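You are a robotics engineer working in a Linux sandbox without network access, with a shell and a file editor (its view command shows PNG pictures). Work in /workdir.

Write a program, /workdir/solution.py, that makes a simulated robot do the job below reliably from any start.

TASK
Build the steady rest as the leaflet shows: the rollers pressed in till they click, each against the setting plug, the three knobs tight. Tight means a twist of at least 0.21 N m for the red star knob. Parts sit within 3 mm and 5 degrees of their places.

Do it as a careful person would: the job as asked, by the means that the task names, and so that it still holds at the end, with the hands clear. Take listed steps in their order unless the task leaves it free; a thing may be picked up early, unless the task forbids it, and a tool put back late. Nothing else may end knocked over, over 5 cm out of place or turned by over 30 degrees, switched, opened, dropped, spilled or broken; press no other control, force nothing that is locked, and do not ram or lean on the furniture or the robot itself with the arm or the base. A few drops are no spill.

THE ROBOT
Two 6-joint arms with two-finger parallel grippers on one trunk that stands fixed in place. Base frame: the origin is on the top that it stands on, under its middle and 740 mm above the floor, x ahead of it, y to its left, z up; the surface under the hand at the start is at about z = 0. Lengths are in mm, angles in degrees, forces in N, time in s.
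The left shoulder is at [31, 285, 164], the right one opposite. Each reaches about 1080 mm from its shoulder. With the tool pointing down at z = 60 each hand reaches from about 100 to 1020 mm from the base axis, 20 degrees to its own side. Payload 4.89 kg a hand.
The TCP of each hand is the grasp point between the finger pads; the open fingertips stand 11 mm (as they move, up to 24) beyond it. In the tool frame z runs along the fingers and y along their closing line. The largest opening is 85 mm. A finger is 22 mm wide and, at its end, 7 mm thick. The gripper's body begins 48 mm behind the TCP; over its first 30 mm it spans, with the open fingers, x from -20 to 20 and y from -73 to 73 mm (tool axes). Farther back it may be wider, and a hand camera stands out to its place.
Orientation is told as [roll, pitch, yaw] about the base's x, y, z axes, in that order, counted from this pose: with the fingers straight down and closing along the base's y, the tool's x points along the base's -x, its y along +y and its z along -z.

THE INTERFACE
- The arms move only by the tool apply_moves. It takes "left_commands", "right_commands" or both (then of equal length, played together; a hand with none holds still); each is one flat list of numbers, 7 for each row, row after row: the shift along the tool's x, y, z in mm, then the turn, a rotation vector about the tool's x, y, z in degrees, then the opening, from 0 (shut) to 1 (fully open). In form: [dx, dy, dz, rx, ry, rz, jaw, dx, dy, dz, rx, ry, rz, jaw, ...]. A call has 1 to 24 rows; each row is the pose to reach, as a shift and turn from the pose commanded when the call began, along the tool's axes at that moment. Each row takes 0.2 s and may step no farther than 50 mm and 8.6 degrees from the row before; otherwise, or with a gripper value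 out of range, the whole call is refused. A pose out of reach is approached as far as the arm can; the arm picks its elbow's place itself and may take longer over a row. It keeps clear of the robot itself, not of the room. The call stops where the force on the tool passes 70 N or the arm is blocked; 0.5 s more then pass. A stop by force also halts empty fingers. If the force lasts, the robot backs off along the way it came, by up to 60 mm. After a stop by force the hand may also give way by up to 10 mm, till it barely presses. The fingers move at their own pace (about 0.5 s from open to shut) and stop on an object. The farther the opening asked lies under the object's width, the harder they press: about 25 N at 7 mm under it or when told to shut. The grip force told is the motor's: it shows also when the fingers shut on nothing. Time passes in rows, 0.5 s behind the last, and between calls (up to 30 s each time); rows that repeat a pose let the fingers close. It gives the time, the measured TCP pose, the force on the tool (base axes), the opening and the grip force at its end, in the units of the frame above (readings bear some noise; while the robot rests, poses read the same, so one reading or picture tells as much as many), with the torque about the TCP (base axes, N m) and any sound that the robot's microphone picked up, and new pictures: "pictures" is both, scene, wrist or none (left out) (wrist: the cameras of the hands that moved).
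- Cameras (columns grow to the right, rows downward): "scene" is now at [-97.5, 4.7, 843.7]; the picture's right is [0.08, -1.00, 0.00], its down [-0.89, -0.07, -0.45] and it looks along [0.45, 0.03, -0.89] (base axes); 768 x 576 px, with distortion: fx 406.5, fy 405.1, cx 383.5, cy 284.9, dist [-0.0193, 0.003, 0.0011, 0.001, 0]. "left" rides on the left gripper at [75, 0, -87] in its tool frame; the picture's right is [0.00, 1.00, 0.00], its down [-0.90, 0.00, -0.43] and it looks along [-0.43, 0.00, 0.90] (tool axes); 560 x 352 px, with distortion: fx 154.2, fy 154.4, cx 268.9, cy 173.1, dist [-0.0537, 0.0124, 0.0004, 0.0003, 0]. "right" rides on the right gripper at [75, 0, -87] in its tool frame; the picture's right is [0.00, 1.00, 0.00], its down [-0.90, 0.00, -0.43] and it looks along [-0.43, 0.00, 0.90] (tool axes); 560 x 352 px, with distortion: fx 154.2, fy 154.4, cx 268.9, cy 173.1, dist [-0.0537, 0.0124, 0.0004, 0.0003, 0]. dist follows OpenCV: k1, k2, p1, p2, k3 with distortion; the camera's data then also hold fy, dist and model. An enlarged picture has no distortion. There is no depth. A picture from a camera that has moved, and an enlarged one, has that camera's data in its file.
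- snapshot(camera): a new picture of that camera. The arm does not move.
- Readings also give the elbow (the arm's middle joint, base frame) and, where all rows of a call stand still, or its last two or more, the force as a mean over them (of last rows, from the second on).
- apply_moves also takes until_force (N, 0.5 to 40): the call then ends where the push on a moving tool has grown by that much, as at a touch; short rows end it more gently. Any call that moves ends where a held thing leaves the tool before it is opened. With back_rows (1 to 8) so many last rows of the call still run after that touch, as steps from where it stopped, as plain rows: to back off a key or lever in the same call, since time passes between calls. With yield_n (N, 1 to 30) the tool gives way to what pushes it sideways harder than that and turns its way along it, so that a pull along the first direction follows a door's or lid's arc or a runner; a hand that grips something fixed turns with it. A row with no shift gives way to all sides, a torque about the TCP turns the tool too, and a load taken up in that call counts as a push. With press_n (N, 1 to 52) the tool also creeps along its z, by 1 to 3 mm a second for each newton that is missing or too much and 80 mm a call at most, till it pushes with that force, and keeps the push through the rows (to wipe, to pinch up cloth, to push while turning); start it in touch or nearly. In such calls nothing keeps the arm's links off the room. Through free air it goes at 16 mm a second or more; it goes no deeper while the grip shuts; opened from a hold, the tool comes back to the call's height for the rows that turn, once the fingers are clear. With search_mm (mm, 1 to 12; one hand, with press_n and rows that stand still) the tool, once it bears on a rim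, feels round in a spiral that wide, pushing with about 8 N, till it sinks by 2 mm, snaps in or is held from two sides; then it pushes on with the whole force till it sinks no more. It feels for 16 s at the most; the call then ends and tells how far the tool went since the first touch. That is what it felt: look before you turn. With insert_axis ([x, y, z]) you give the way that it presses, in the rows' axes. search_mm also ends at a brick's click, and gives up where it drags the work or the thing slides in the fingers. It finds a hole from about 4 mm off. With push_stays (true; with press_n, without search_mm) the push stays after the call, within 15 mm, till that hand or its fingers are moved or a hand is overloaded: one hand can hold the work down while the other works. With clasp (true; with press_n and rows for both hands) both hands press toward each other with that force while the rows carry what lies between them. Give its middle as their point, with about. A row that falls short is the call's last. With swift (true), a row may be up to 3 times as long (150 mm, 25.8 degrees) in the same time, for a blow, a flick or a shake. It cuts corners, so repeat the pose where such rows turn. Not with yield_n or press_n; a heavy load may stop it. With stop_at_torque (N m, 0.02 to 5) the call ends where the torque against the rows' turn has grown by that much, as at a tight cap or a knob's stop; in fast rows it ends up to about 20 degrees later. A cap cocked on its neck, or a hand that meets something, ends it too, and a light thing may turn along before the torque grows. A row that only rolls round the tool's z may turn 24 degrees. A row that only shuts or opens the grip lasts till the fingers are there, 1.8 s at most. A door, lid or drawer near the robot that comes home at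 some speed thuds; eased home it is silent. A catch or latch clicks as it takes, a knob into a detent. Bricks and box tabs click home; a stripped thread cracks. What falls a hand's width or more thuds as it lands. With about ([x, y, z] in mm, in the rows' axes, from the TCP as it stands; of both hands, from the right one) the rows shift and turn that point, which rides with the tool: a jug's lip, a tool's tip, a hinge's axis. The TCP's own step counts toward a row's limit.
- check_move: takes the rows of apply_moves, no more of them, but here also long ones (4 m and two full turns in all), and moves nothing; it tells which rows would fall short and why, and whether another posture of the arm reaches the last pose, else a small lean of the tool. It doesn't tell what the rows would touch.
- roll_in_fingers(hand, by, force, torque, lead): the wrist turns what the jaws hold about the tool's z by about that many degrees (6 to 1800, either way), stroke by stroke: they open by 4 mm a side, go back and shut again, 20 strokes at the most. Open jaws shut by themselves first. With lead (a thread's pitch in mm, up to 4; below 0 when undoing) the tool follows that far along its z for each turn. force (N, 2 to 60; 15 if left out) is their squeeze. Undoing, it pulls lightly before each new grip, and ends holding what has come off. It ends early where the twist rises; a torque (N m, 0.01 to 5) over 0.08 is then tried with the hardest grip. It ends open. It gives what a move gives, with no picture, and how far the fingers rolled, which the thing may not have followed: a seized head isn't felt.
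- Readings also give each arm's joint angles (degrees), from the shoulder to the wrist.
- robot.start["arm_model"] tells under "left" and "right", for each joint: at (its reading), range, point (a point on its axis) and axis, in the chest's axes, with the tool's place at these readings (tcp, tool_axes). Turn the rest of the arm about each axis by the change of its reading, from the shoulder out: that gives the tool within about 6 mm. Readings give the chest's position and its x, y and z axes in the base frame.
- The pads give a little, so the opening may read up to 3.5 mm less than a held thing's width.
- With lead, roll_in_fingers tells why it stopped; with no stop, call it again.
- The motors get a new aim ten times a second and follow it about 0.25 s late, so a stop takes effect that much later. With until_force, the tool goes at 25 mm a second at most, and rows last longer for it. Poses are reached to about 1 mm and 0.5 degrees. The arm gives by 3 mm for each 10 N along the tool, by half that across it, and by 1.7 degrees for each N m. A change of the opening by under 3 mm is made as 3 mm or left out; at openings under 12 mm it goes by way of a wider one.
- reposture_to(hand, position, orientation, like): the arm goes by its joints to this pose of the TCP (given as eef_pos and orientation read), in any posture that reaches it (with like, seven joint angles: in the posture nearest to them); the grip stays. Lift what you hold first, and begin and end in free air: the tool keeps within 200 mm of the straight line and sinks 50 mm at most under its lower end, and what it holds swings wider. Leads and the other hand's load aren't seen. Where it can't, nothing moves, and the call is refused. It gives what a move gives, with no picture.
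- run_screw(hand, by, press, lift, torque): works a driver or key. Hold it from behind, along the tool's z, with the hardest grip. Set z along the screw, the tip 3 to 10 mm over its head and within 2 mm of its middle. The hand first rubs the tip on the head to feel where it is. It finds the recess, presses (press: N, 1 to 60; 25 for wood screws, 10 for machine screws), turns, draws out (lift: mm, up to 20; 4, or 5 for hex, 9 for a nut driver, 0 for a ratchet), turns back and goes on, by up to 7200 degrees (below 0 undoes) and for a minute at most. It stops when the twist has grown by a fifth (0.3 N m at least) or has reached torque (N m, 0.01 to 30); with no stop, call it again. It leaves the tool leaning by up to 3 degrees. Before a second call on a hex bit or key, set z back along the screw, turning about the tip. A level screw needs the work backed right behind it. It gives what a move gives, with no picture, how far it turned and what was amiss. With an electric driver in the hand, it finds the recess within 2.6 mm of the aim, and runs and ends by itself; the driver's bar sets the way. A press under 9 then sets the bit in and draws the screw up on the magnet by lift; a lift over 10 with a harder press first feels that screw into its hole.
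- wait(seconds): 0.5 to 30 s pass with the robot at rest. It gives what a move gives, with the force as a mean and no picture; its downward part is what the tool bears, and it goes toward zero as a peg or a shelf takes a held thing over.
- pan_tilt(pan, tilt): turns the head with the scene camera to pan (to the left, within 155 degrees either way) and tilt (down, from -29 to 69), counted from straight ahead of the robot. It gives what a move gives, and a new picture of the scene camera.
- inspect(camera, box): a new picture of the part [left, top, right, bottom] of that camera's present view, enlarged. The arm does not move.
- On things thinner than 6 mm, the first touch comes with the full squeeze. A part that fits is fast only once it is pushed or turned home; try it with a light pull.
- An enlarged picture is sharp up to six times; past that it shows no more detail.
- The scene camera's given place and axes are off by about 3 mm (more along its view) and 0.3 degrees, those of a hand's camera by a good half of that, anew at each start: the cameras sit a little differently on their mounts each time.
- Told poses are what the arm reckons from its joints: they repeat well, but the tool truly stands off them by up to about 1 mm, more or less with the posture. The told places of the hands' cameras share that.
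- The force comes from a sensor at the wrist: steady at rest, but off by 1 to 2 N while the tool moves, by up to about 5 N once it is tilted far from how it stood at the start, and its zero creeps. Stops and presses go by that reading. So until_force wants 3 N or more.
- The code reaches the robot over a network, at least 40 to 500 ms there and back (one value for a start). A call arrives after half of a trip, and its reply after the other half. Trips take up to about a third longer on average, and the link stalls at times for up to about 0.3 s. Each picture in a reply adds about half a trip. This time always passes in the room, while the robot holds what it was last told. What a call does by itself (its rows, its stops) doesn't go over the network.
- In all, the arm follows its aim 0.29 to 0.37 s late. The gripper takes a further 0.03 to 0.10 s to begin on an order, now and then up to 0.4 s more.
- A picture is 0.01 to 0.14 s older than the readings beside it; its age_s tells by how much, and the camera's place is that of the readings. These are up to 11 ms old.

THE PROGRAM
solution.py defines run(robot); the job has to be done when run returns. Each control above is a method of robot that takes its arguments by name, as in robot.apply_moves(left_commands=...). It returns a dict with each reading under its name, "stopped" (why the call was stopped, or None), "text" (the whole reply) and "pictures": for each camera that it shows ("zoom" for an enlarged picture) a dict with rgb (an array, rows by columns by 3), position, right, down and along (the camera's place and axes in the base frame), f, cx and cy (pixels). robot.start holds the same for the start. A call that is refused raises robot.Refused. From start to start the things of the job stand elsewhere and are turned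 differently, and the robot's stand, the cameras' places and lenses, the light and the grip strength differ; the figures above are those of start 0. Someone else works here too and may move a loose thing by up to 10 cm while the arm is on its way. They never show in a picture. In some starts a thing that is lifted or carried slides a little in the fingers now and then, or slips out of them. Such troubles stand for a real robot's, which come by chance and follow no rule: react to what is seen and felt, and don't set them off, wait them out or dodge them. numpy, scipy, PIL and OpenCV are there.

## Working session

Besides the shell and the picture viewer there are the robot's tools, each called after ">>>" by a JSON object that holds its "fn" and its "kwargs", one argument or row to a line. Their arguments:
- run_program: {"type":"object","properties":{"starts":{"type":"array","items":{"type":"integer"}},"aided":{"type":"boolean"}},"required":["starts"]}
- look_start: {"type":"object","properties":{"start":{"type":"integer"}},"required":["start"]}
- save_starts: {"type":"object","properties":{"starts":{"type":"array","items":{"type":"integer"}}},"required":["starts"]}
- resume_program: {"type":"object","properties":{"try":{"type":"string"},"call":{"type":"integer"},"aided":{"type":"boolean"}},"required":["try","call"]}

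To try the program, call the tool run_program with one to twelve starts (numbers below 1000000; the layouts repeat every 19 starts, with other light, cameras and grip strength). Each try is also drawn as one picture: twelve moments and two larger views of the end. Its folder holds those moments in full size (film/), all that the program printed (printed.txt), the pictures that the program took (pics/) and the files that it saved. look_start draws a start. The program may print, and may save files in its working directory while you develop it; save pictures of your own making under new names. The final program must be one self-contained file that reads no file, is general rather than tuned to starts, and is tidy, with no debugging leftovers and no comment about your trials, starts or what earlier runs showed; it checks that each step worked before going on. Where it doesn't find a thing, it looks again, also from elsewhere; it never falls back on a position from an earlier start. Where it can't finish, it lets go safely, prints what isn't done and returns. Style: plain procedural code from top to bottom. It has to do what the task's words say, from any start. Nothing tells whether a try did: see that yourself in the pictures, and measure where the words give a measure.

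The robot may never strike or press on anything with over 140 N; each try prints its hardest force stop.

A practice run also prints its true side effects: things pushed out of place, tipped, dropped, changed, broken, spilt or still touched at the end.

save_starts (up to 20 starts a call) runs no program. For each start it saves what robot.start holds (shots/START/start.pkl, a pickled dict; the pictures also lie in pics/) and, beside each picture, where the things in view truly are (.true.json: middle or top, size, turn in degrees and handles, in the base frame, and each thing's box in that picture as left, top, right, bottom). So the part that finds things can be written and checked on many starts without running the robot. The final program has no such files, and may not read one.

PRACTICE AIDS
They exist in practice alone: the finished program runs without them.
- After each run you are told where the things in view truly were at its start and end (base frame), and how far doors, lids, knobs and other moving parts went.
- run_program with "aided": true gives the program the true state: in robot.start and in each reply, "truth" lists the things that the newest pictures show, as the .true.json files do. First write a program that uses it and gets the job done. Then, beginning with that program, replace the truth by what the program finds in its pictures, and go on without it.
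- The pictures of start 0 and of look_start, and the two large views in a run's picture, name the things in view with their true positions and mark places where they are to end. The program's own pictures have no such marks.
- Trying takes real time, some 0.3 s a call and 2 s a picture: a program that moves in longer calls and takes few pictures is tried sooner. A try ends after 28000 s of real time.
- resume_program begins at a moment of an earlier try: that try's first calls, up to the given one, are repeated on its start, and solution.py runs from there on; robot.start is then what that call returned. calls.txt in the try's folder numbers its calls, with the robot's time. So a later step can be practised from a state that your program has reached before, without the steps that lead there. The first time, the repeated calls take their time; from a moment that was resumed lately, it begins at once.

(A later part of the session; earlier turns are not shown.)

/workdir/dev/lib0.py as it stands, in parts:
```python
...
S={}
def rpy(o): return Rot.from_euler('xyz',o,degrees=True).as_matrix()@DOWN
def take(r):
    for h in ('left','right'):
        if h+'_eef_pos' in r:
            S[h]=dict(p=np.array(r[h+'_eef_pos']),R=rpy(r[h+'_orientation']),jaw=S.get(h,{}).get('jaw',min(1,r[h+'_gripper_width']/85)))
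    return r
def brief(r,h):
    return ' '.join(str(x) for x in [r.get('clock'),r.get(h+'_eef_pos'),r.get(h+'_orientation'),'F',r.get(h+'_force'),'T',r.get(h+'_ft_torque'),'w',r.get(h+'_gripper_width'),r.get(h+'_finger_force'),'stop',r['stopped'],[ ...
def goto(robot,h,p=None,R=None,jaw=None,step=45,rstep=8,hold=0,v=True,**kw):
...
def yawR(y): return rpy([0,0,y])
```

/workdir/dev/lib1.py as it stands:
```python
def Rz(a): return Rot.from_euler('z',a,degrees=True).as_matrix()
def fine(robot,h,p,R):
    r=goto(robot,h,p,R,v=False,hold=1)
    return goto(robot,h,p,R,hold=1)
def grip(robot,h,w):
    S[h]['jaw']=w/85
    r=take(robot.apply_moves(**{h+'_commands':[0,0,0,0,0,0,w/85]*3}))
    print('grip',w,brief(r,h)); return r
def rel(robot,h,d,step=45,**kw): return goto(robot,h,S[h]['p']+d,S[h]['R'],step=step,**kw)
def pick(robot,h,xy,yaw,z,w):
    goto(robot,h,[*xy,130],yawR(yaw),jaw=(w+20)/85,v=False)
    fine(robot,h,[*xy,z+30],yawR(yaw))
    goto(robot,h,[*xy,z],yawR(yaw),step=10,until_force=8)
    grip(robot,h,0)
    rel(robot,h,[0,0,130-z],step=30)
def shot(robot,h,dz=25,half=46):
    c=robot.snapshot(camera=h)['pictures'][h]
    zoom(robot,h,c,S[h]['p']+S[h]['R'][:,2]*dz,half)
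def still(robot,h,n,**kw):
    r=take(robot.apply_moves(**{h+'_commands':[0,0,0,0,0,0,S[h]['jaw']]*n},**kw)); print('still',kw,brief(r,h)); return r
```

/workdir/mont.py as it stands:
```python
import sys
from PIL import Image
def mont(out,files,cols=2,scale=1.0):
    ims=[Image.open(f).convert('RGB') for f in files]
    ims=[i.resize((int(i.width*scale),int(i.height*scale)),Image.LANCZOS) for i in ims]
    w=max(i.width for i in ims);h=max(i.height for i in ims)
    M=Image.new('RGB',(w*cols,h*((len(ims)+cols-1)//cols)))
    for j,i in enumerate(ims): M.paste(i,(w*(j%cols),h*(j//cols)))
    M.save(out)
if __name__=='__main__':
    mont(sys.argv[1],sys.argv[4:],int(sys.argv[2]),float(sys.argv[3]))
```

>>> {"fn": "run_program", "kwargs": {
  "starts": [4],
  "aided": true
}}

```text
start 4: the program ran to its end; ended at 269 s after 129 calls; force stops 0; side effects: none; picture: runs/005_start4/film.png
truly, at the start (base frame, mm): setting plug middle [197.0, 23.0, 26.0], turned -4.0 degrees; slotted arm middle [148.0, 256.0, 7.0], turned -98.0 degrees; slotted arm middle [406.0, 391.0, 7.0], turned 18.0 degrees; slotted arm middle [370.0, 307.0, 7.0], turned -172.0 degrees; bronze roller middle [390.0, -51.0, 12.0], turned 179.0 degrees; red star knob middle [202.0, -51.0, 12.0], turned -138.0 degrees; bronze roller middle [357.0, -134.0, 12.0], turned -165.0 degrees; red star knob middle [292.0, -123.0, 12.0], turned -160.0 degrees; bronze roller middle [543.0, -128.0, 12.0], turned 98.0 degrees; red star knob middle [251.0, -197.0, 12.0], turned -28.0 degrees; leaflet middle [632.0, 124.0, 133.0], turned -87.0 degrees
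truly, at the end (base frame, mm): setting plug middle [360.0, 140.0, 44.0], turned -47.0 degrees; slotted arm middle [148.0, 256.0, 7.0], turned -98.0 degrees; slotted arm middle [406.0, 391.0, 7.0], turned 18.0 degrees; slotted arm middle [296.0, 140.0, 39.0], turned 179.0 degrees; bronze roller middle [332.0, 139.0, 48.0], turned 179.0 degrees; red star knob middle [202.0, -51.0, 12.0], turned -138.0 degrees; bronze roller middle [373.0, 162.0, 44.0], turned -106.0 degrees; red star knob middle [292.0, -123.0, 12.0], turned -160.0 degrees; bronze roller middle [371.0, 116.0, 44.0], turned -141.0 degrees; red star knob middle [251.0, -197.0, 12.0], turned -28.0 degrees; centre cone middle [280.0, -560.0, 20.0], turned -90.0 degrees; leaflet middle [632.0, 124.0, 133.0], turned -87.0 degrees; brass clamp collar middle [380.0, -560.0, 7.0], turned -90.0 degrees
.0, 0.0] F [0.1, -0.4, 0.2] T [0.03, 0.0, 0.01] w 42.6 0.1 stop None [("right joints allow a turn about the tool's z of", [150.0, -190.0])]
grip 0 218.5 [543.0, -128.1, 33.4] [0.0, 0.0, 0.0] F [0.0, -0.4, 0.2] T [0.04, -0.01, 0.01] w 22.0 29.7 stop None [("right joints allow a turn about the tool's z of", [150.0, -190.0])]
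goto right [ 543.  -128.1  129.4] -> 220.4 [543.1, -128.0, 129.5] [0.0, 0.0, 0.0] F [0.0, 0.3, -0.4] T [-0.06, -0.01, -0.03] w 22.0 29.9 stop None [("right joints allow a turn about the tool's z of", [150.0, -190.0])]
goto right [374.8 113.9 130. ] -> 224.4 [374.4, 113.6, 130.3] [-0.1, 0.1, 119.9] F [0.1, -0.1, -0.4] T [0.0, 0.02, -0.03] w 22.0 30.0 stop None [("right joints allow a turn about the tool's z of", [240.0, -100.0])]
goto right [374.8 113.9  83. ] -> 227.7 [374.9, 114.1, 83.3] [-0.2, 0.1, 119.7] F [0.1, -0.3, -0.1] T [0.01, 0.01, -0.02] w 22.0 29.9 stop None [("right joints allow a turn about the tool's z of", [240.0, -100.0])]
goto right [374.9 114.1  67.3] -> 233.2 [374.8, 114.1, 67.8] [-0.2, 0.1, 119.7] F [-0.3, -0.3, -0.1] T [0.03, -0.06, 0.0] w 21.7 30.0 stop None [("right joints allow a turn about the tool's z of", [240.0, -100.0])]
still {'press_n': 25, 'search_mm': 3} 251.0 [376.1, 111.2, 64.8] [-0.7, -0.1, 120.3] F [2.3, 1.5, 7.2] T [0.03, -0.12, -0.01] w 21.7 29.9 stop None [("right joints allow a turn about the tool's z of", [240.0, -100.0]), ('the right tool went since the first touch', [1.1, -2.8, -0.1])]
still {'press_n': 2} 254.5 [374.9, 110.2, 64.8] [-0.1, 0.1, 119.8] F [0.4, 1.0, 2.4] T [0.01, -0.06, -0.02] w 21.7 29.2 stop None [("right joints allow a turn about the tool's z of", [240.0, -100.0])]
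goto right [370.9 117.1  64.8] -> 258.9 [370.9, 116.3, 64.9] [0.0, 0.3, 119.8] F [0.8, -1.2, 4.1] T [-0.09, -0.01, -0.02] w 21.7 30.0 stop None [("right joints allow a turn about the tool's z of", [240.0, -100.0])]
grip 34 261.2 [370.8, 116.2, 64.9] [0.0, 0.2, 119.8] F [0.2, 0.2, 0.2] T [-0.04, 0.0, -0.02] w 34.6 0.0 stop None [("right joints allow a turn about the tool's z of", [240.0, -100.0])]
goto right [370.8 116.2 134.9] -> 264.1 [370.3, 116.7, 134.5] [-0.1, 0.1, 119.8] F [-0.2, 0.1, 0.2] T [-0.04, -0.03, -0.03] w 34.6 0.0 stop None [("right joints allow a turn about the tool's z of", [240.0, -100.0])]
goto right [ 300. -200.  200.] -> 268.2 [299.5, -200.3, 198.9] [0.1, 0.0, -0.2] F [0.0, 0.3, 0.1] T [-0.05, 0.0, 0.0] w 34.6 0.1 stop None [("right joints allow a turn about the tool's z of", [150.0, -190.0])]
```

```bash
cd /workdir; R=$(ls -d runs/* | tail -1); sed -e 's/("[a-z]* joints allow[^)]*)//' -e 's/ T \[[^]]*\]//' $R/printed.txt | cut -c1-330 | grep -v '^goto.*130\. *\].*stop None'
```

```text
goto left [450. 450. 340.] -> 1.9 [449.5, 450.2, 339.1] [-0.3, -0.1, 0.0] F [0.2, -0.6, 0.5] w 85.1 0.1 stop None []
goto right [ 400. -150.  340.] -> 3.8 [399.3, -150.0, 339.4] [-0.1, -0.2, 0.0] F [0.1, -0.5, -0.1] w 85.1 0.1 stop None []
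goto right [197.3  23.   82. ] -> 11.6 [197.4, 23.2, 82.1] [-0.3, 0.0, 135.3] F [-0.3, -0.3, -0.1] w 50.2 0.0 stop None []
goto right [197.3  23.   52. ] -> 14.1 [196.9, 22.5, 51.7] [0.1, 0.4, 135.0] F [-0.6, -0.3, 0.2] w 50.2 0.0 stop None []
grip 0 15.9 [196.8, 22.3, 51.8] [0.2, 0.4, 134.8] F [-0.8, -1.2, 1.4] w 30.0 29.8 stop None []
goto right [196.8  22.3 129.8] -> 17.6 [196.8, 21.8, 129.7] [0.1, 0.4, 134.8] F [-0.4, -0.3, -2.9] w 30.0 29.7 stop None []
goto right [359.8 139.9  88. ] -> 24.2 [360.3, 139.9, 89.0] [-0.2, 0.3, 89.9] F [-0.6, -0.3, -2.6] w 30.0 30.2 stop None []
goto right [360.3 139.9  59. ] -> 29.1 [360.1, 140.0, 69.9] [-0.2, 0.3, 89.9] F [-0.6, -0.4, -2.6] w 30.0 29.1 stop stopped in row 13 (right hand): the force on the tool changed by as much as was asked; the commanded pose now lies on the row's line, as far along as the tool got []
grip 45 31.1 [360.1, 140.0, 69.9] [-0.2, 0.3, 89.9] F [-0.5, -0.5, 0.1] w 45.2 0.1 stop None []
goto right [360.1 140.  139.9] -> 32.6 [360.2, 139.7, 140.2] [-0.2, 0.3, 89.9] F [-0.1, -0.4, -1.3] w 45.2 0.0 stop None []
goto right [ 300. -200.  200.] -> 36.0 [300.0, -199.8, 199.0] [0.3, 0.4, -0.1] F [-0.5, 0.0, -0.1] w 45.2 0.1 stop None []
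goto left [388.2 309.5  55. ] -> 42.2 [388.7, 309.7, 55.3] [0.0, 0.0, 8.1] F [-0.3, -0.5, 1.0] w 42.6 0.0 stop None []
goto left [388.2 309.5  25. ] -> 44.4 [387.5, 309.5, 24.9] [0.0, 0.0, 8.6] F [0.0, -0.6, 0.6] w 42.6 0.0 stop None []
grip 0 46.3 [387.4, 309.5, 25.0] [-0.1, -0.1, 8.6] F [0.0, -0.4, 0.5] w 22.0 29.4 stop None []
goto left [311.8 139.9  82. ] -> 53.3 [311.3, 139.1, 82.1] [0.1, -0.1, -0.2] F [0.0, 0.6, -1.5] w 22.0 29.9 stop None []
goto left [311.3 139.1  52.1] -> 58.6 [311.9, 139.7, 57.0] [0.1, -0.1, -0.2] F [-0.6, -0.2, -1.3] w 22.0 30.0 stop stopped in row 16 (left hand): the force on the tool changed by as much as was asked; the commanded pose now lies on the row's line, as far along as the tool got []
grip 36 60.5 [311.9, 139.7, 56.8] [0.1, -0.1, -0.3] F [0.0, 0.2, 0.4] w 36.5 0.2 stop None []
goto left [311.9 139.7 126.8] -> 62.0 [311.5, 140.0, 126.6] [0.1, -0.2, -0.2] F [0.2, -0.6, -0.3] w 36.5 0.1 stop None []
goto left [388.9 385.4  55. ] -> 69.9 [389.8, 378.4, 102.8] [-1.0, 0.0, -159.2] F [-0.3, 0.0, 0.8] w 42.6 0.0 stop None [('left hand out of reach, approached as far as the arm can', 'row 1 (row 1: joint 6 at its end (1 is at the shoulder); short by 19.0 mm and 1.0 degrees)'), ]
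goto left [388.9 385.4  25. ] -> 72.0 [389.9, 377.6, 82.5] [-1.0, -0.1, -159.7] F [-0.6, 0.0, 0.4] w 42.6 0.0 stop None [('left hand out of reach, approached as far as the arm can', 'row 3 (row 3: joint 6 at its end (1 is at the shoulder); short by 10.0 mm and 1.0 degrees)'), ]
grip 0 74.0 [389.8, 377.6, 82.5] [-1.0, -0.1, -159.7] F [-0.3, -0.3, 0.8] w 0.0 24.9 stop None []
goto left [389.8 377.6 187.5] -> 75.8 [389.3, 377.5, 187.9] [-1.0, 0.0, -159.7] F [0.7, -0.3, -0.2] w 0.0 23.5 stop None []
goto left [383.8 181.5  82. ] -> 81.1 [384.2, 181.3, 82.0] [0.0, 0.1, -119.6] F [-0.4, -0.3, 0.4] w 0.0 24.2 stop None []
goto left [384.2 181.3  52. ] -> 86.4 [384.6, 181.2, 55.6] [-0.1, 0.0, -119.6] F [0.3, 0.2, 0.8] w 0.0 24.3 stop stopped in row 15 (left hand): the force on the tool changed by as much as was asked; the commanded pose now lies on the row's line, as far along as the tool got []
grip 36 88.2 [384.5, 181.2, 55.5] [0.0, 0.1, -119.6] F [0.1, 0.2, 1.2] w 36.1 0.0 stop None []
goto left [384.5 181.2 125.5] -> 89.7 [384.0, 181.3, 125.5] [0.1, 0.1, -119.6] F [0.1, -0.3, -0.5] w 36.1 0.1 stop None []
goto left [150.5 273.8  55. ] -> 94.5 [182.2, 262.3, 128.7] [0.0, 0.1, -101.4] F [0.0, -0.5, 0.3] w 42.2 0.1 stop None [('left hand out of reach, approached as far as the arm can', "row 1 (row 1: the arm would meet the robot's body; short by 41.0 mm and 2.0 degrees)"), ]
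goto left [150.5 273.8  25. ] -> 95.8 [182.2, 262.3, 128.7] [0.0, 0.1, -101.4] F [-0.1, -0.4, 0.1] w 42.2 0.0 stop None [('left hand out of reach, approached as far as the arm can', "row 1 (row 1: the arm would meet the robot's body; short by 10.0 mm and 0.0 degrees)"), ]
grip 0 97.6 [182.2, 262.3, 128.6] [0.0, 0.1, -101.2] F [0.4, -0.4, 0.1] w 0.0 24.2 stop None []
goto left [182.2 262.3 233.6] -> 99.5 [181.9, 262.3, 233.8] [0.1, 0.1, -101.2] F [-0.2, 0.1, -0.7] w 0.0 23.6 stop None []
goto left [383.8  98.3  82. ] -> 105.3 [383.8, 98.4, 81.6] [0.2, 0.0, -60.0] F [0.0, -0.4, 0.1] w 0.0 23.3 stop None []
goto left [383.8  98.4  51.6] -> 110.7 [383.7, 98.3, 55.5] [0.2, 0.0, -60.0] F [-0.2, -0.3, 1.3] w 0.0 23.6 stop stopped in row 15 (left hand): the force on the tool changed by as much as was asked; the commanded pose now lies on the row's line, as far along as the tool got []
grip 36 112.5 [383.7, 98.3, 55.4] [0.2, 0.0, -60.0] F [0.1, -0.6, 0.6] w 36.1 0.1 stop None []
goto left [383.7  98.3 125.4] -> 113.9 [383.9, 98.7, 125.0] [0.2, -0.1, -60.0] F [-0.2, -0.4, 0.2] w 36.1 0.0 stop None []
goto left [400. 450. 200.] -> 116.5 [399.1, 449.2, 200.6] [-0.3, 0.2, 0.3] F [-0.2, -0.2, 0.1] w 36.1 0.1 stop None []
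goto right [389.8 -51.2  64. ] -> 122.2 [390.0, -50.9, 64.2] [0.0, 0.0, 0.0] F [-0.4, -0.1, -0.4] w 42.6 0.1 stop None []
goto right [389.8 -51.2  34. ] -> 124.4 [389.6, -51.4, 33.7] [0.0, 0.0, 0.0] F [-0.2, -0.4, -0.1] w 42.6 0.1 stop None []
grip 0 126.3 [389.5, -51.4, 33.9] [0.0, 0.0, 0.0] F [-0.2, -0.2, 0.3] w 22.0 29.6 stop None []
goto right [389.5 -51.4 129.9] -> 128.2 [388.9, -51.9, 130.1] [0.0, 0.0, 0.0] F [-0.4, 0.1, -0.9] w 22.0 29.8 stop None []
goto right [329.8 139.9  83. ] -> 133.4 [329.7, 139.6, 83.0] [0.0, 0.0, 0.0] F [0.3, 0.2, -0.4] w 22.0 29.4 stop None []
goto right [329.7 139.6  67. ] -> 139.2 [329.7, 139.6, 70.2] [0.0, 0.0, 0.0] F [0.0, -0.5, 0.8] w 22.0 30.0 stop stopped in row 16 (right hand): the force on the tool changed by as much as was asked; the commanded pose now lies on the row's line, as far along as the tool got []
still {'press_n': 25, 'search_mm': 3} 146.5 [329.1, 138.6, 70.0] [1.7, 0.2, 0.0] F [-0.1, -0.1, 1.3] w 22.0 29.8 stop stopped in row 5 (right hand): it sank and bears again, or is held from two sides; the commanded pose is now the measured one [, ('the right tool went since the first touch', [-0.7, -1.1, 0.1])]
still {'press_n': 2} 149.9 [329.1, 138.5, 69.9] [1.7, 0.2, 0.0] F [-0.2, -0.6, 2.4] w 22.0 29.7 stop None []
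goto right [337.1 138.5  69.9] -> 152.2 [331.4, 139.0, 70.0] [1.7, 0.2, 0.0] F [-0.4, -0.2, 0.5] w 22.0 29.9 stop stopped in row 7 (right hand): the force on the tool changed by as much as was asked; the commanded pose now lies on the row's line, as far along as the tool got []
grip 34 154.1 [331.3, 138.6, 69.1] [1.7, 0.2, 0.0] F [-0.4, -0.2, -0.2] w 34.6 0.1 stop None []
goto right [331.3 138.6 139.1] -> 156.9 [330.6, 138.0, 139.2] [1.8, 0.1, 0.0] F [0.1, 0.0, -0.1] w 34.6 0.0 stop None []
goto right [ 357. -134.   64.] -> 162.6 [357.0, -134.1, 63.5] [-0.2, 0.1, 0.1] F [-0.7, -0.4, 0.3] w 42.6 0.1 stop None []
goto right [ 357. -134.   34.] -> 164.9 [356.6, -134.3, 34.4] [0.3, 0.2, -0.4] F [-0.4, -0.2, 0.2] w 42.6 0.1 stop None []
grip 0 166.9 [356.6, -134.2, 34.5] [0.3, 0.2, -0.4] F [-0.5, -0.4, 0.3] w 21.7 29.3 stop None []
goto right [ 356.6 -134.2  130.5] -> 168.8 [355.9, -134.4, 130.3] [0.3, 0.2, -0.4] F [-0.5, 0.0, -0.6] w 21.7 29.7 stop None []
goto right [374.8 165.9  83. ] -> 174.7 [374.5, 165.9, 83.8] [0.2, 0.0, 59.6] F [0.2, 0.1, -0.5] w 21.7 30.1 stop None []
goto right [374.5 165.9  67.8] -> 180.4 [374.7, 165.9, 67.9] [0.2, 0.0, 59.6] F [-0.1, 0.0, 0.0] w 21.7 29.5 stop None []
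still {'press_n': 25, 'search_mm': 3} 198.0 [375.4, 163.6, 66.0] [-0.4, -0.1, 59.6] F [2.8, 1.0, 7.4] w 21.7 29.2 stop None [, ('the right tool went since the first touch', [0.8, -2.4, -0.2])]
still {'press_n': 2} 201.4 [374.1, 162.4, 65.9] [0.1, 0.1, 59.7] F [0.7, 0.7, 2.3] w 21.7 30.4 stop None []
goto right [370.1 155.5  65.9] -> 204.0 [372.5, 161.4, 66.1] [0.1, 0.2, 59.7] F [0.5, 0.9, 0.8] w 21.7 29.6 stop stopped in row 8 (right hand): the force on the tool changed by as much as was asked; the commanded pose now lies on the row's line, as far along as the tool got []
grip 34 205.8 [372.7, 161.3, 64.9] [0.1, 0.2, 59.7] F [0.2, 0.1, 0.3] w 34.6 0.1 stop None []
goto right [372.7 161.3 134.9] -> 208.5 [372.4, 161.2, 134.8] [0.1, 0.1, 59.7] F [-0.1, 0.0, -0.9] w 34.6 0.0 stop None []
goto right [ 543. -128.   64.] -> 214.4 [542.8, -127.9, 64.4] [0.0, 0.0, 0.0] F [-0.6, -0.4, 0.4] w 42.6 0.0 stop None []
goto right [ 543. -128.   34.] -> 216.6 [543.1, -128.0, 33.4] [0.0, 0.0, 0.0] F [0.1, -0.4, 0.2] w 42.6 0.1 stop None []
grip 0 218.5 [543.0, -128.1, 33.4] [0.0, 0.0, 0.0] F [0.0, -0.4, 0.2] w 22.0 29.7 stop None []
goto right [ 543.  -128.1  129.4] -> 220.4 [543.1, -128.0, 129.5] [0.0, 0.0, 0.0] F [0.0, 0.3, -0.4] w 22.0 29.9 stop None []
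goto right [374.8 113.9  83. ] -> 227.7 [374.9, 114.1, 83.3] [-0.2, 0.1, 119.7] F [0.1, -0.3, -0.1] w 22.0 29.9 stop None []
goto right [374.9 114.1  67.3] -> 233.2 [374.8, 114.1, 67.8] [-0.2, 0.1, 119.7] F [-0.3, -0.3, -0.1] w 21.7 30.0 stop None []
still {'press_n': 25, 'search_mm': 3} 251.0 [376.1, 111.2, 64.8] [-0.7, -0.1, 120.3] F [2.3, 1.5, 7.2] w 21.7 29.9 stop None [, ('the right tool went since the first touch', [1.1, -2.8, -0.1])]
still {'press_n': 2} 254.5 [374.9, 110.2, 64.8] [-0.1, 0.1, 119.8] F [0.4, 1.0, 2.4] w 21.7 29.2 stop None []
goto right [370.9 117.1  64.8] -> 258.9 [370.9, 116.3, 64.9] [0.0, 0.3, 119.8] F [0.8, -1.2, 4.1] w 21.7 30.0 stop None []
grip 34 261.2 [370.8, 116.2, 64.9] [0.0, 0.2, 119.8] F [0.2, 0.2, 0.2] w 34.6 0.0 stop None []
goto right [370.8 116.2 134.9] -> 264.1 [370.3, 116.7, 134.5] [-0.1, 0.1, 119.8] F [-0.2, 0.1, 0.2] w 34.6 0.0 stop None []
goto right [ 300. -200.  200.] -> 268.2 [299.5, -200.3, 198.9] [0.1, 0.0, -0.2] F [0.0, 0.3, 0.1] w 34.6 0.1 stop None []
```

```bash
cd /workdir; P=runs/005_start4/pics; ls $P/*zoom.png | tr '\n' ' '; python3 mont.py view/a.png 3 1 $(ls $P/*zoom*.png | sed -n '1,2p;4p;8,10p'); grep -n -i "sound\|click" runs/005_start4/*.txt | head; sed -n 68,84p runs/005_start4/calls.txt | cut -c1-200
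```

```text
runs/005_start4/pics/012_zoom.png runs/005_start4/pics/018_zoom.png runs/005_start4/pics/025_zoom.png runs/005_start4/pics/039_zoom.png runs/005_start4/pics/057_zoom.png runs/005_start4/pics/075_zoom.png runs/005_start4/pics/082_zoom.png runs/005_start4/pics/095_zoom.png runs/005_start4/pics/101_zoom.png runs/005_start4/pics/106_zoom.png runs/005_start4/pics/121_zoom.png runs/005_start4/pics/126_zoom.png runs/005_start4/pics/131_zoom.png runs/005_start4/pics/145_zoom.png runs/005_start4/pics/151_zoom.png runs/005_start4/pics/156_zoom.png runs/005_start4/pics/160_zoom.png 68 124.4 s apply_moves
69 126.3 s apply_moves
70 128.2 s apply_moves
71 130.3 s apply_moves
72 132.0 s apply_moves
73 133.4 s apply_moves
74 134.0 s snapshot
75 134.7 s inspect
76 139.2 s apply_moves
77 146.5 s apply_moves
78 147.0 s snapshot
79 147.7 s inspect
80 149.9 s apply_moves
81 152.2 s apply_moves
82 154.1 s apply_moves
83 154.6 s snapshot
84 155.3 s inspect
```

View /workdir/view/a.png

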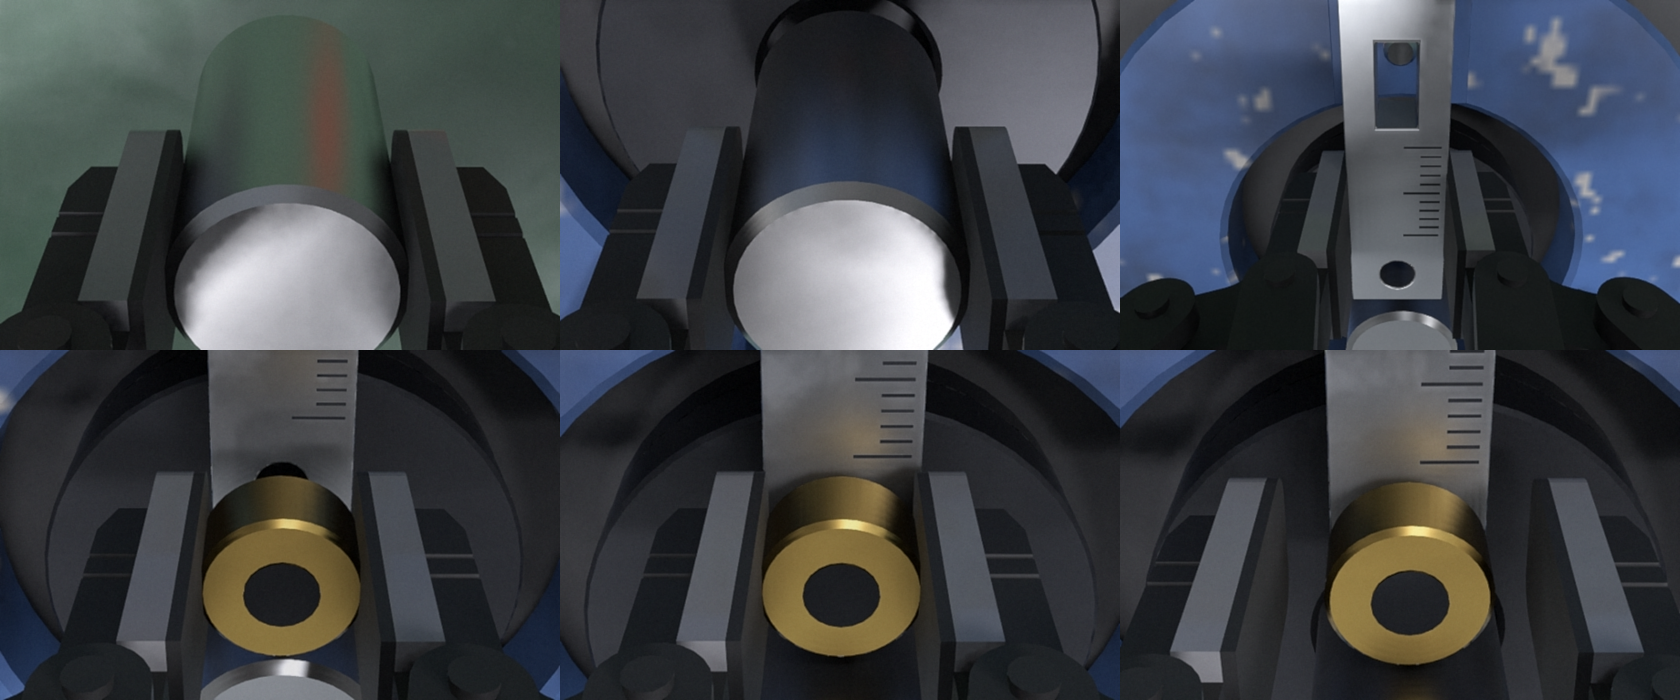

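```bash
cd /workdir; cat > dev/t.py <<'E'
def txt(r): print('   TEXT',[l for l in r['text'].split('\n') if not l.startswith(('left_','right_','chest','head','clock','right joints'))])
def run(robot):
    take(robot.start)
    C=np.array([359.8,139.9,0]);h='right';S[h]['jaw']=0
    d=180
    txt(rel(robot,h,[0,0,-9],step=1,until_force=5))
    for i in range(7):
        txt(rel(robot,h,[0,0,-1.],step=1))
    txt(still(robot,h,5,press_n=25))
    txt(still(robot,h,5,press_n=2))
    txt(rel(robot,h,[0,0,1.5],step=1))
    txt(rel(robot,h,-Rz(d)[:,0]*8,step=.5,until_force=4))
    grip(robot,h,34)
    shot(robot,h)
    rel(robot,h,[0,0,70])
    pick(robot,h,[292.3,-122.6],0,34,34)
    T=C+Rz(d)[:,0]*80
    goto(robot,h,T+[0,0,130],yawR(0))
    fine(robot,h,T+[0,0,34+53+3],yawR(0))
    shot(robot,h)
    txt(rel(robot,h,[0,0,-12],step=1,until_force=4))
    shot(robot,h)
    for i in range(4):
        r=take(robot.roll_in_fingers(hand=h,by=720,force=15,torque=0.3,lead=1.25))
        print(brief(r,h)); txt(r)
        shot(robot,h)
E
cat dev/lib0.py dev/lib1.py dev/t.py > solution.py
cat > log.sh <<'E'
#!/bin/bash
R=${1:-$(ls -d /workdir/runs/* | tail -1)}
sed -e 's/("[a-z]* joints allow[^)]*)//' -e 's/the force on the tool changed by as much as was asked; the commanded pose now lies on the row.s line, as far along as the tool got/TOUCH/' $R/printed.txt | cut -c1-${2:-400}
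E
chmod +x log.sh
```

```text
(no output)
```

>>> {"fn": "resume_program", "kwargs": {
  "try": "005_start4",
  "call": 73,
  "aided": true
}}

```text
start 4: the program ran to its end; ended at 350 s after 42 calls; force stops 0; side effects: none; picture: runs/006_start4/film.png
truly, at the start (base frame, mm): setting plug middle [197.0, 23.0, 26.0], turned -4.0 degrees; slotted arm middle [148.0, 256.0, 7.0], turned -98.0 degrees; slotted arm middle [406.0, 391.0, 7.0], turned 18.0 degrees; slotted arm middle [370.0, 307.0, 7.0], turned -172.0 degrees; bronze roller middle [390.0, -51.0, 12.0], turned 179.0 degrees; red star knob middle [202.0, -51.0, 12.0], turned -138.0 degrees; bronze roller middle [357.0, -134.0, 12.0], turned -165.0 degrees; red star knob middle [292.0, -123.0, 12.0], turned -160.0 degrees; bronze roller middle [543.0, -128.0, 12.0], turned 98.0 degrees; red star knob middle [251.0, -197.0, 12.0], turned -28.0 degrees; leaflet middle [632.0, 124.0, 133.0], turned -87.0 degrees
truly, at the end (base frame, mm): setting plug middle [360.0, 140.0, 44.0], turned -49.0 degrees; slotted arm middle [148.0, 256.0, 7.0], turned -98.0 degrees; slotted arm middle [406.0, 391.0, 7.0], turned 18.0 degrees; slotted arm middle [299.0, 140.0, 39.0], turned -180.0 degrees; bronze roller middle [334.0, 140.0, 48.0], turned 178.0 degrees; red star knob middle [202.0, -51.0, 12.0], turned -138.0 degrees; bronze roller middle [357.0, -134.0, 12.0], turned -165.0 degrees; red star knob middle [280.0, 140.0, 58.0], turned 42.0 degrees; bronze roller middle [543.0, -128.0, 12.0], turned 98.0 degrees; red star knob middle [251.0, -197.0, 12.0], turned -28.0 degrees; leaflet middle [632.0, 124.0, 133.0], turned -87.0 degrees
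8, 0.02] w 54.3 0.0 stop None [("right joints allow a turn about the tool's z of", [140.0, -200.0])]
grip 0 169.1 [292.3, -123.1, 34.0] [0.0, -0.3, 0.0] F [-0.1, -0.5, 0.6] T [0.04, -0.04, 0.01] w 29.6 29.7 stop None [("right joints allow a turn about the tool's z of", [140.0, -200.0])]
goto right [ 292.3 -123.1  130. ] -> 170.9 [292.4, -123.5, 129.8] [0.0, -0.2, 0.0] F [-0.2, -0.6, -0.7] T [0.08, -0.03, -0.02] w 29.6 29.9 stop None [("right joints allow a turn about the tool's z of", [140.0, -200.0])]
goto right [279.8 139.9 130. ] -> 173.2 [279.2, 140.3, 130.0] [-0.1, -0.3, 0.0] F [0.0, -0.3, -0.4] T [0.02, -0.05, 0.0] w 29.6 29.9 stop None [("right joints allow a turn about the tool's z of", [120.0, -230.0])]
goto right [279.8 139.9  90. ] -> 176.2 [279.7, 139.7, 89.2] [0.0, 0.2, 0.0] F [-0.2, 0.0, 0.1] T [-0.01, -0.06, 0.02] w 29.6 29.9 stop None [("right joints allow a turn about the tool's z of", [120.0, -230.0])]
goto right [279.7 139.7  77.2] -> 179.4 [279.9, 140.0, 87.0] [0.0, 0.2, 0.0] F [0.9, 0.5, 0.3] T [-0.01, -0.09, 0.01] w 29.6 29.2 stop stopped in row 4 (right hand): the force on the tool changed by as much as was asked; the commanded pose now lies on the row's line, as far along as the tool got [("right joints allow a turn about the tool's z of", [120.0, -230.0])]
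   TEXT ["stopped in row 4 (right hand): the force on the tool changed by as much as was asked; the commanded pose now lies on the row's line, as far along as the tool got"]
231.4 [279.9, 139.7, 84.1] [0.8, -0.3, -0.5] F [-0.6, -0.5, -0.3] T [0.05, -0.09, -0.01] w 44.5 0.0 stop None [('fingers rolled', 720.0), ('strokes', 6)]
   TEXT ['fingers rolled: 720.0', 'strokes: 6']
285.9 [280.3, 139.8, 81.1] [0.7, -0.1, -0.7] F [-0.5, 0.1, 0.0] T [-0.04, -0.07, -0.02] w 44.1 0.1 stop None [('fingers rolled', 720.0), ('strokes', 6)]
   TEXT ['fingers rolled: 720.0', 'strokes: 6']
334.9 [279.9, 140.1, 79.5] [-0.3, -1.0, 89.2] F [-0.3, -0.1, 0.1] T [0.0, -0.04, -0.02] w 44.1 0.0 stop the twist at the wrist rose to the torque asked for [('fingers rolled', 498.0), ('strokes', 6)]
   TEXT ['fingers rolled: 498.0', 'strokes: 6', 'stopped: the twist at the wrist rose to the torque asked for']
348.2 [280.0, 140.2, 79.7] [-0.2, -1.0, 87.7] F [-0.3, -0.6, 0.2] T [0.07, -0.05, -0.01] w 44.1 0.1 stop the twist at the wrist rose to the torque asked for [('fingers rolled', 0.0), ('strokes', 2)]
   TEXT ['fingers rolled: 0.0', 'strokes: 2', 'stopped: the twist at the wrist rose to the torque asked for']
```

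```bash
cd /workdir; ./log.sh | grep -v 'TEXT \[\]'
```

```text
goto right [329.7 139.4  73.9] -> 136.4 [329.8, 139.5, 73.7] [0.0, 0.0, 0.0] F [0.3, -0.6, -0.3] T [0.06, 0.01, 0.01] w 22.0 30.0 stop None []
goto right [329.8 139.5  72.7] -> 137.6 [329.8, 139.6, 72.6] [0.0, 0.0, 0.0] F [0.4, -0.4, -0.3] T [0.05, 0.03, -0.01] w 22.0 29.6 stop None []
goto right [329.8 139.6  71.6] -> 138.9 [329.8, 139.7, 72.7] [0.0, 0.0, 0.0] F [0.3, -0.6, -0.5] T [0.07, 0.02, -0.01] w 22.0 29.9 stop None []
goto right [329.8 139.7  71.7] -> 140.2 [329.8, 139.6, 71.3] [0.0, 0.0, 0.0] F [0.4, -0.7, -0.4] T [0.09, 0.03, -0.01] w 22.0 29.5 stop None []
goto right [329.8 139.6  70.3] -> 141.4 [329.8, 139.6, 70.3] [0.0, 0.0, 0.0] F [0.3, -0.6, -0.6] T [0.07, 0.02, 0.01] w 22.0 29.5 stop None []
goto right [329.8 139.6  69.3] -> 142.7 [329.9, 139.7, 69.9] [0.1, 0.0, 0.0] F [0.4, -0.3, 1.1] T [0.04, 0.05, 0.02] w 22.0 29.7 stop None []
goto right [329.9 139.7  68.9] -> 144.0 [329.9, 139.7, 69.8] [0.1, 0.0, 0.0] F [-0.2, -0.9, 5.0] T [0.02, 0.05, 0.02] w 22.0 29.9 stop None []
goto right [329.9 139.7  68.8] -> 145.3 [330.0, 139.8, 69.8] [0.1, 0.0, 0.0] F [-0.2, -0.9, 4.7] T [0.04, 0.04, 0.03] w 22.0 29.5 stop None []
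still {'press_n': 25} 147.4 [330.2, 139.9, 69.7] [-0.2, -0.1, 0.0] F [-4.2, -6.1, 25.9] T [-0.26, 0.13, -0.02] w 22.0 29.8 stop None []
still {'press_n': 2} 149.5 [329.9, 139.8, 69.9] [0.0, 0.0, 0.0] F [0.0, -1.0, 2.6] T [0.06, 0.03, 0.0] w 22.0 29.9 stop None []
goto right [329.9 139.8  71.4] -> 151.0 [329.7, 139.7, 70.8] [0.0, 0.0, 0.0] F [0.3, -0.9, -0.6] T [0.11, 0.05, 0.01] w 22.0 29.9 stop None []
goto right [337.7 139.7  70.8] -> 154.8 [334.4, 140.1, 70.4] [0.0, 0.0, 0.0] F [-0.7, -0.2, -0.9] T [-0.07, 0.05, -0.01] w 22.0 29.6 stop stopped in row 15 (right hand): TOUCH []
   TEXT ["stopped in row 15 (right hand): TOUCH"]
grip 34 156.6 [334.3, 140.1, 70.4] [0.0, 0.0, 0.0] F [0.1, 0.3, -0.1] T [-0.08, 0.02, 0.01] w 34.6 0.1 stop None []
goto right [334.3 140.1 140.4] -> 159.6 [334.2, 138.8, 140.6] [0.2, -0.1, 0.0] F [-0.1, 0.1, -0.3] T [-0.03, -0.01, -0.01] w 34.6 0.0 stop None []
goto right [ 292.3 -122.6   64. ] -> 164.9 [292.3, -121.8, 64.4] [0.0, 0.2, 0.0] F [-0.2, -0.4, 0.1] T [0.02, -0.06, 0.0] w 54.3 0.2 stop None []
goto right [ 292.3 -122.6   34. ] -> 167.3 [292.3, -123.1, 33.9] [0.0, -0.3, 0.0] F [-0.4, -0.5, 0.4] T [0.05, -0.08, 0.02] w 54.3 0.0 stop None []
grip 0 169.1 [292.3, -123.1, 34.0] [0.0, -0.3, 0.0] F [-0.1, -0.5, 0.6] T [0.04, -0.04, 0.01] w 29.6 29.7 stop None []
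goto right [ 292.3 -123.1  130. ] -> 170.9 [292.4, -123.5, 129.8] [0.0, -0.2, 0.0] F [-0.2, -0.6, -0.7] T [0.08, -0.03, -0.02] w 29.6 29.9 stop None []
goto right [279.8 139.9 130. ] -> 173.2 [279.2, 140.3, 130.0] [-0.1, -0.3, 0.0] F [0.0, -0.3, -0.4] T [0.02, -0.05, 0.0] w 29.6 29.9 stop None []
goto right [279.8 139.9  90. ] -> 176.2 [279.7, 139.7, 89.2] [0.0, 0.2, 0.0] F [-0.2, 0.0, 0.1] T [-0.01, -0.06, 0.02] w 29.6 29.9 stop None []
goto right [279.7 139.7  77.2] -> 179.4 [279.9, 140.0, 87.0] [0.0, 0.2, 0.0] F [0.9, 0.5, 0.3] T [-0.01, -0.09, 0.01] w 29.6 29.2 stop stopped in row 4 (right hand): TOUCH []
   TEXT ["stopped in row 4 (right hand): TOUCH"]
231.4 [279.9, 139.7, 84.1] [0.8, -0.3, -0.5] F [-0.6, -0.5, -0.3] T [0.05, -0.09, -0.01] w 44.5 0.0 stop None [('fingers rolled', 720.0), ('strokes', 6)]
   TEXT ['fingers rolled: 720.0', 'strokes: 6']
285.9 [280.3, 139.8, 81.1] [0.7, -0.1, -0.7] F [-0.5, 0.1, 0.0] T [-0.04, -0.07, -0.02] w 44.1 0.1 stop None [('fingers rolled', 720.0), ('strokes', 6)]
   TEXT ['fingers rolled: 720.0', 'strokes: 6']
334.9 [279.9, 140.1, 79.5] [-0.3, -1.0, 89.2] F [-0.3, -0.1, 0.1] T [0.0, -0.04, -0.02] w 44.1 0.0 stop the twist at the wrist rose to the torque asked for [('fingers rolled', 498.0), ('strokes', 6)]
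   TEXT ['fingers rolled: 498.0', 'strokes: 6', 'stopped: the twist at the wrist rose to the torque asked for']
348.2 [280.0, 140.2, 79.7] [-0.2, -1.0, 87.7] F [-0.3, -0.6, 0.2] T [0.07, -0.05, -0.01] w 44.1 0.1 stop the twist at the wrist rose to the torque asked for [('fingers rolled', 0.0), ('strokes', 2)]
   TEXT ['fingers rolled: 0.0', 'strokes: 2', 'stopped: the twist at the wrist rose to the torque asked for']
```

```bash
cd /workdir; cat > dev/t.py <<'E'
def txt(r): print('   TEXT',[l for l in r['text'].split('\n') if not l.startswith(('left_','right_','chest','head pan','clock','right joints'))])
def run(robot):
    take(robot.start)
    sc=dict(position=np.array([-96.5,4,844.5]))
    C=np.array([359.8,139.9,0]);h='right';S[h]['jaw']=0
    d=180
    txt(rel(robot,h,[0,0,-16],step=1,until_force=5))
    for f in (10,20,30,38,46):
        txt(still(robot,h,8,press_n=f))
    txt(still(robot,h,5,press_n=2))
    shot(robot,h)
    for i in range(3): txt(rel(robot,h,[0,0,1.5],step=1))
    txt(rel(robot,h,[0,0,-6],step=1,until_force=5))
    grip(robot,h,34)
    rel(robot,h,[0,0,60])
    grip(robot,h,0)
    txt(rel(robot,h,[0,0,-42],step=10))
    txt(rel(robot,h,[0,0,-10],step=1,until_force=5))
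    for f in (20,35,50):
        txt(still(robot,h,8,press_n=f))
    txt(still(robot,h,5,press_n=2))
    rel(robot,h,[0,0,30])
    r=goto(robot,h,C+[-30,130,50],rpy([-50,0,0])@Rz(-90),pictures='wrist') if 0 else None
E
cat dev/lib0.py dev/lib1.py dev/t.py > solution.py
```

```text
(no output)
```

>>> {"fn": "resume_program", "kwargs": {
  "try": "005_start4",
  "call": 73,
  "aided": true
}}

```text
start 4: the program ran to its end; ended at 182 s after 23 calls; force stops 0; side effects: none; picture: runs/007_start4/film.png
truly, at the start (base frame, mm): setting plug middle [197.0, 23.0, 26.0], turned -4.0 degrees; slotted arm middle [148.0, 256.0, 7.0], turned -98.0 degrees; slotted arm middle [406.0, 391.0, 7.0], turned 18.0 degrees; slotted arm middle [370.0, 307.0, 7.0], turned -172.0 degrees; bronze roller middle [390.0, -51.0, 12.0], turned 179.0 degrees; red star knob middle [202.0, -51.0, 12.0], turned -138.0 degrees; bronze roller middle [357.0, -134.0, 12.0], turned -165.0 degrees; red star knob middle [292.0, -123.0, 12.0], turned -160.0 degrees; bronze roller middle [543.0, -128.0, 12.0], turned 98.0 degrees; red star knob middle [251.0, -197.0, 12.0], turned -28.0 degrees; leaflet middle [632.0, 124.0, 133.0], turned -87.0 degrees
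truly, at the end (base frame, mm): setting plug middle [360.0, 140.0, 44.0], turned -49.0 degrees; slotted arm middle [148.0, 256.0, 7.0], turned -98.0 degrees; slotted arm middle [406.0, 391.0, 7.0], turned 18.0 degrees; slotted arm middle [294.0, 140.0, 39.0], turned 180.0 degrees; bronze roller middle [330.0, 140.0, 47.0], turned 179.0 degrees; red star knob middle [202.0, -51.0, 12.0], turned -138.0 degrees; bronze roller middle [357.0, -134.0, 12.0], turned -165.0 degrees; red star knob middle [292.0, -123.0, 12.0], turned -160.0 degrees; bronze roller middle [543.0, -128.0, 12.0], turned 98.0 degrees; red star knob middle [251.0, -197.0, 12.0], turned -28.0 degrees; leaflet middle [632.0, 124.0, 133.0], turned -87.0 degrees
d pose now lies on the row's line, as far along as the tool got"]
grip 34 163.2 [329.5, 139.9, 69.7] [0.0, 0.0, 0.0] F [0.1, 0.3, -0.5] T [-0.05, -0.01, 0.0] w 34.6 0.0 stop None [("right joints allow a turn about the tool's z of", [120.0, -220.0])]
goto right [329.5 139.9 129.7] -> 164.6 [329.3, 139.5, 130.2] [0.1, 0.0, 0.0] F [0.0, -0.4, -0.1] T [0.02, -0.03, -0.01] w 34.6 0.2 stop None [("right joints allow a turn about the tool's z of", [120.0, -220.0])]
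grip 0 166.5 [329.3, 139.6, 129.9] [0.0, 0.0, 0.0] F [-0.1, -0.5, -0.2] T [0.05, -0.03, -0.01] w 0.0 21.7 stop None [("right joints allow a turn about the tool's z of", [120.0, -220.0])]
goto right [329.3 139.6  87.9] -> 168.5 [329.4, 139.4, 87.8] [0.0, 0.0, 0.0] F [0.2, -0.4, 0.4] T [0.05, 0.02, 0.02] w 0.0 21.7 stop None [("right joints allow a turn about the tool's z of", [120.0, -220.0])]
   TEXT []
goto right [329.4 139.4  77.8] -> 170.9 [329.5, 139.8, 84.2] [0.0, 0.0, 0.0] F [-0.3, -0.6, 1.0] T [0.04, -0.04, 0.01] w 0.0 20.5 stop stopped in row 7 (right hand): the force on the tool changed by as much as was asked; the commanded pose now lies on the row's line, as far along as the tool got [("right joints allow a turn about the tool's z of", [120.0, -220.0])]
   TEXT ["stopped in row 7 (right hand): the force on the tool changed by as much as was asked; the commanded pose now lies on the row's line, as far along as the tool got"]
still {'press_n': 20} 173.6 [329.6, 139.6, 82.8] [0.0, 0.0, 0.0] F [-3.9, -5.8, 21.4] T [-0.11, 0.09, 0.0] w 0.0 19.9 stop None [("right joints allow a turn about the tool's z of", [120.0, -220.0]), ('heard', 'snap')]
   TEXT ['heard: snap']
still {'press_n': 35} 176.3 [329.6, 139.7, 82.7] [0.1, 0.0, 0.1] F [-6.3, -9.2, 35.4] T [-0.22, 0.16, 0.02] w 0.0 19.7 stop None [("right joints allow a turn about the tool's z of", [120.0, -220.0])]
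   TEXT []
still {'press_n': 50} 179.0 [329.7, 139.8, 82.6] [0.1, -0.1, 0.1] F [-9.1, -13.6, 51.5] T [-0.28, 0.23, 0.03] w 0.0 19.5 stop None [("right joints allow a turn about the tool's z of", [120.0, -220.0])]
   TEXT []
still {'press_n': 2} 181.0 [329.7, 139.8, 82.8] [0.0, 0.0, 0.0] F [-0.5, -0.9, 3.1] T [-0.01, -0.01, 0.02] w 0.0 20.5 stop None [("right joints allow a turn about the tool's z of", [120.0, -220.0])]
   TEXT []
goto right [329.7 139.8 112.8] -> 182.2 [329.6, 139.7, 112.6] [0.1, 0.0, 0.0] F [-0.2, 0.0, -0.1] T [-0.01, -0.03, 0.0] w 0.0 21.3 stop None [("right joints allow a turn about the tool's z of", [120.0, -220.0])]
```

```bash
cd /workdir; ./log.sh | grep -v 'TEXT \[\]'
```

```text
goto right [329.7 139.4  66.9] -> 137.8 [329.9, 139.6, 70.1] [0.0, 0.0, 0.0] F [0.3, -0.7, 0.8] T [0.11, 0.04, 0.02] w 22.0 30.0 stop stopped in row 16 (right hand): TOUCH []
   TEXT ["stopped in row 16 (right hand): TOUCH"]
still {'press_n': 10} 140.5 [329.9, 139.7, 69.9] [0.0, 0.0, 0.0] F [-1.1, -2.5, 9.1] T [0.01, 0.08, -0.01] w 22.0 30.4 stop None []
still {'press_n': 20} 143.2 [329.9, 139.8, 69.8] [-0.1, -0.1, 0.0] F [-2.9, -5.1, 18.9] T [-0.1, 0.11, -0.01] w 22.0 29.5 stop None []
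still {'press_n': 30} 145.8 [330.0, 139.9, 69.7] [-0.3, -0.1, 0.0] F [-4.6, -7.2, 28.2] T [-0.25, 0.16, -0.02] w 22.0 29.9 stop None []
still {'press_n': 38} 148.5 [330.0, 139.9, 69.6] [-0.3, -0.1, 0.0] F [-6.3, -9.3, 37.8] T [-0.35, 0.22, -0.04] w 22.0 29.7 stop None []
still {'press_n': 46} 151.1 [330.0, 139.9, 69.5] [-0.4, -0.3, -0.1] F [-4.7, -10.5, 44.3] T [-0.45, 0.17, -0.02] w 22.0 29.8 stop None []
still {'press_n': 2} 153.1 [329.7, 139.8, 69.8] [0.0, 0.0, 0.0] F [0.1, -0.8, 2.7] T [0.0, 0.03, 0.01] w 22.0 30.0 stop None []
goto right [329.7 139.8  71.3] -> 155.9 [329.7, 139.9, 70.6] [0.0, 0.0, 0.0] F [0.2, -0.3, -0.3] T [0.03, 0.03, 0.0] w 22.0 30.1 stop None []
goto right [329.7 139.9  72.1] -> 157.4 [329.6, 140.1, 71.7] [0.0, 0.0, 0.0] F [0.3, -0.1, -0.7] T [-0.01, 0.05, 0.0] w 22.0 30.2 stop None []
goto right [329.6 140.1  73.2] -> 158.8 [329.7, 139.9, 73.7] [0.0, 0.0, 0.0] F [0.2, 0.4, -0.5] T [-0.07, 0.03, 0.0] w 22.0 30.3 stop None []
goto right [329.7 139.9  67.7] -> 161.3 [329.5, 139.9, 69.7] [0.0, 0.0, 0.0] F [0.1, 0.2, 0.1] T [-0.05, -0.01, 0.0] w 22.0 30.0 stop stopped in row 6 (right hand): TOUCH []
   TEXT ["stopped in row 6 (right hand): TOUCH"]
grip 34 163.2 [329.5, 139.9, 69.7] [0.0, 0.0, 0.0] F [0.1, 0.3, -0.5] T [-0.05, -0.01, 0.0] w 34.6 0.0 stop None []
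goto right [329.5 139.9 129.7] -> 164.6 [329.3, 139.5, 130.2] [0.1, 0.0, 0.0] F [0.0, -0.4, -0.1] T [0.02, -0.03, -0.01] w 34.6 0.2 stop None []
grip 0 166.5 [329.3, 139.6, 129.9] [0.0, 0.0, 0.0] F [-0.1, -0.5, -0.2] T [0.05, -0.03, -0.01] w 0.0 21.7 stop None []
goto right [329.3 139.6  87.9] -> 168.5 [329.4, 139.4, 87.8] [0.0, 0.0, 0.0] F [0.2, -0.4, 0.4] T [0.05, 0.02, 0.02] w 0.0 21.7 stop None []
goto right [329.4 139.4  77.8] -> 170.9 [329.5, 139.8, 84.2] [0.0, 0.0, 0.0] F [-0.3, -0.6, 1.0] T [0.04, -0.04, 0.01] w 0.0 20.5 stop stopped in row 7 (right hand): TOUCH []
   TEXT ["stopped in row 7 (right hand): TOUCH"]
still {'press_n': 20} 173.6 [329.6, 139.6, 82.8] [0.0, 0.0, 0.0] F [-3.9, -5.8, 21.4] T [-0.11, 0.09, 0.0] w 0.0 19.9 stop None [, ('heard', 'snap')]
   TEXT ['heard: snap']
still {'press_n': 35} 176.3 [329.6, 139.7, 82.7] [0.1, 0.0, 0.1] F [-6.3, -9.2, 35.4] T [-0.22, 0.16, 0.02] w 0.0 19.7 stop None []
still {'press_n': 50} 179.0 [329.7, 139.8, 82.6] [0.1, -0.1, 0.1] F [-9.1, -13.6, 51.5] T [-0.28, 0.23, 0.03] w 0.0 19.5 stop None []
still {'press_n': 2} 181.0 [329.7, 139.8, 82.8] [0.0, 0.0, 0.0] F [-0.5, -0.9, 3.1] T [-0.01, -0.01, 0.02] w 0.0 20.5 stop None []
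goto right [329.7 139.8 112.8] -> 182.2 [329.6, 139.7, 112.6] [0.1, 0.0, 0.0] F [-0.2, 0.0, -0.1] T [-0.01, -0.03, 0.0] w 0.0 21.3 stop None []
```

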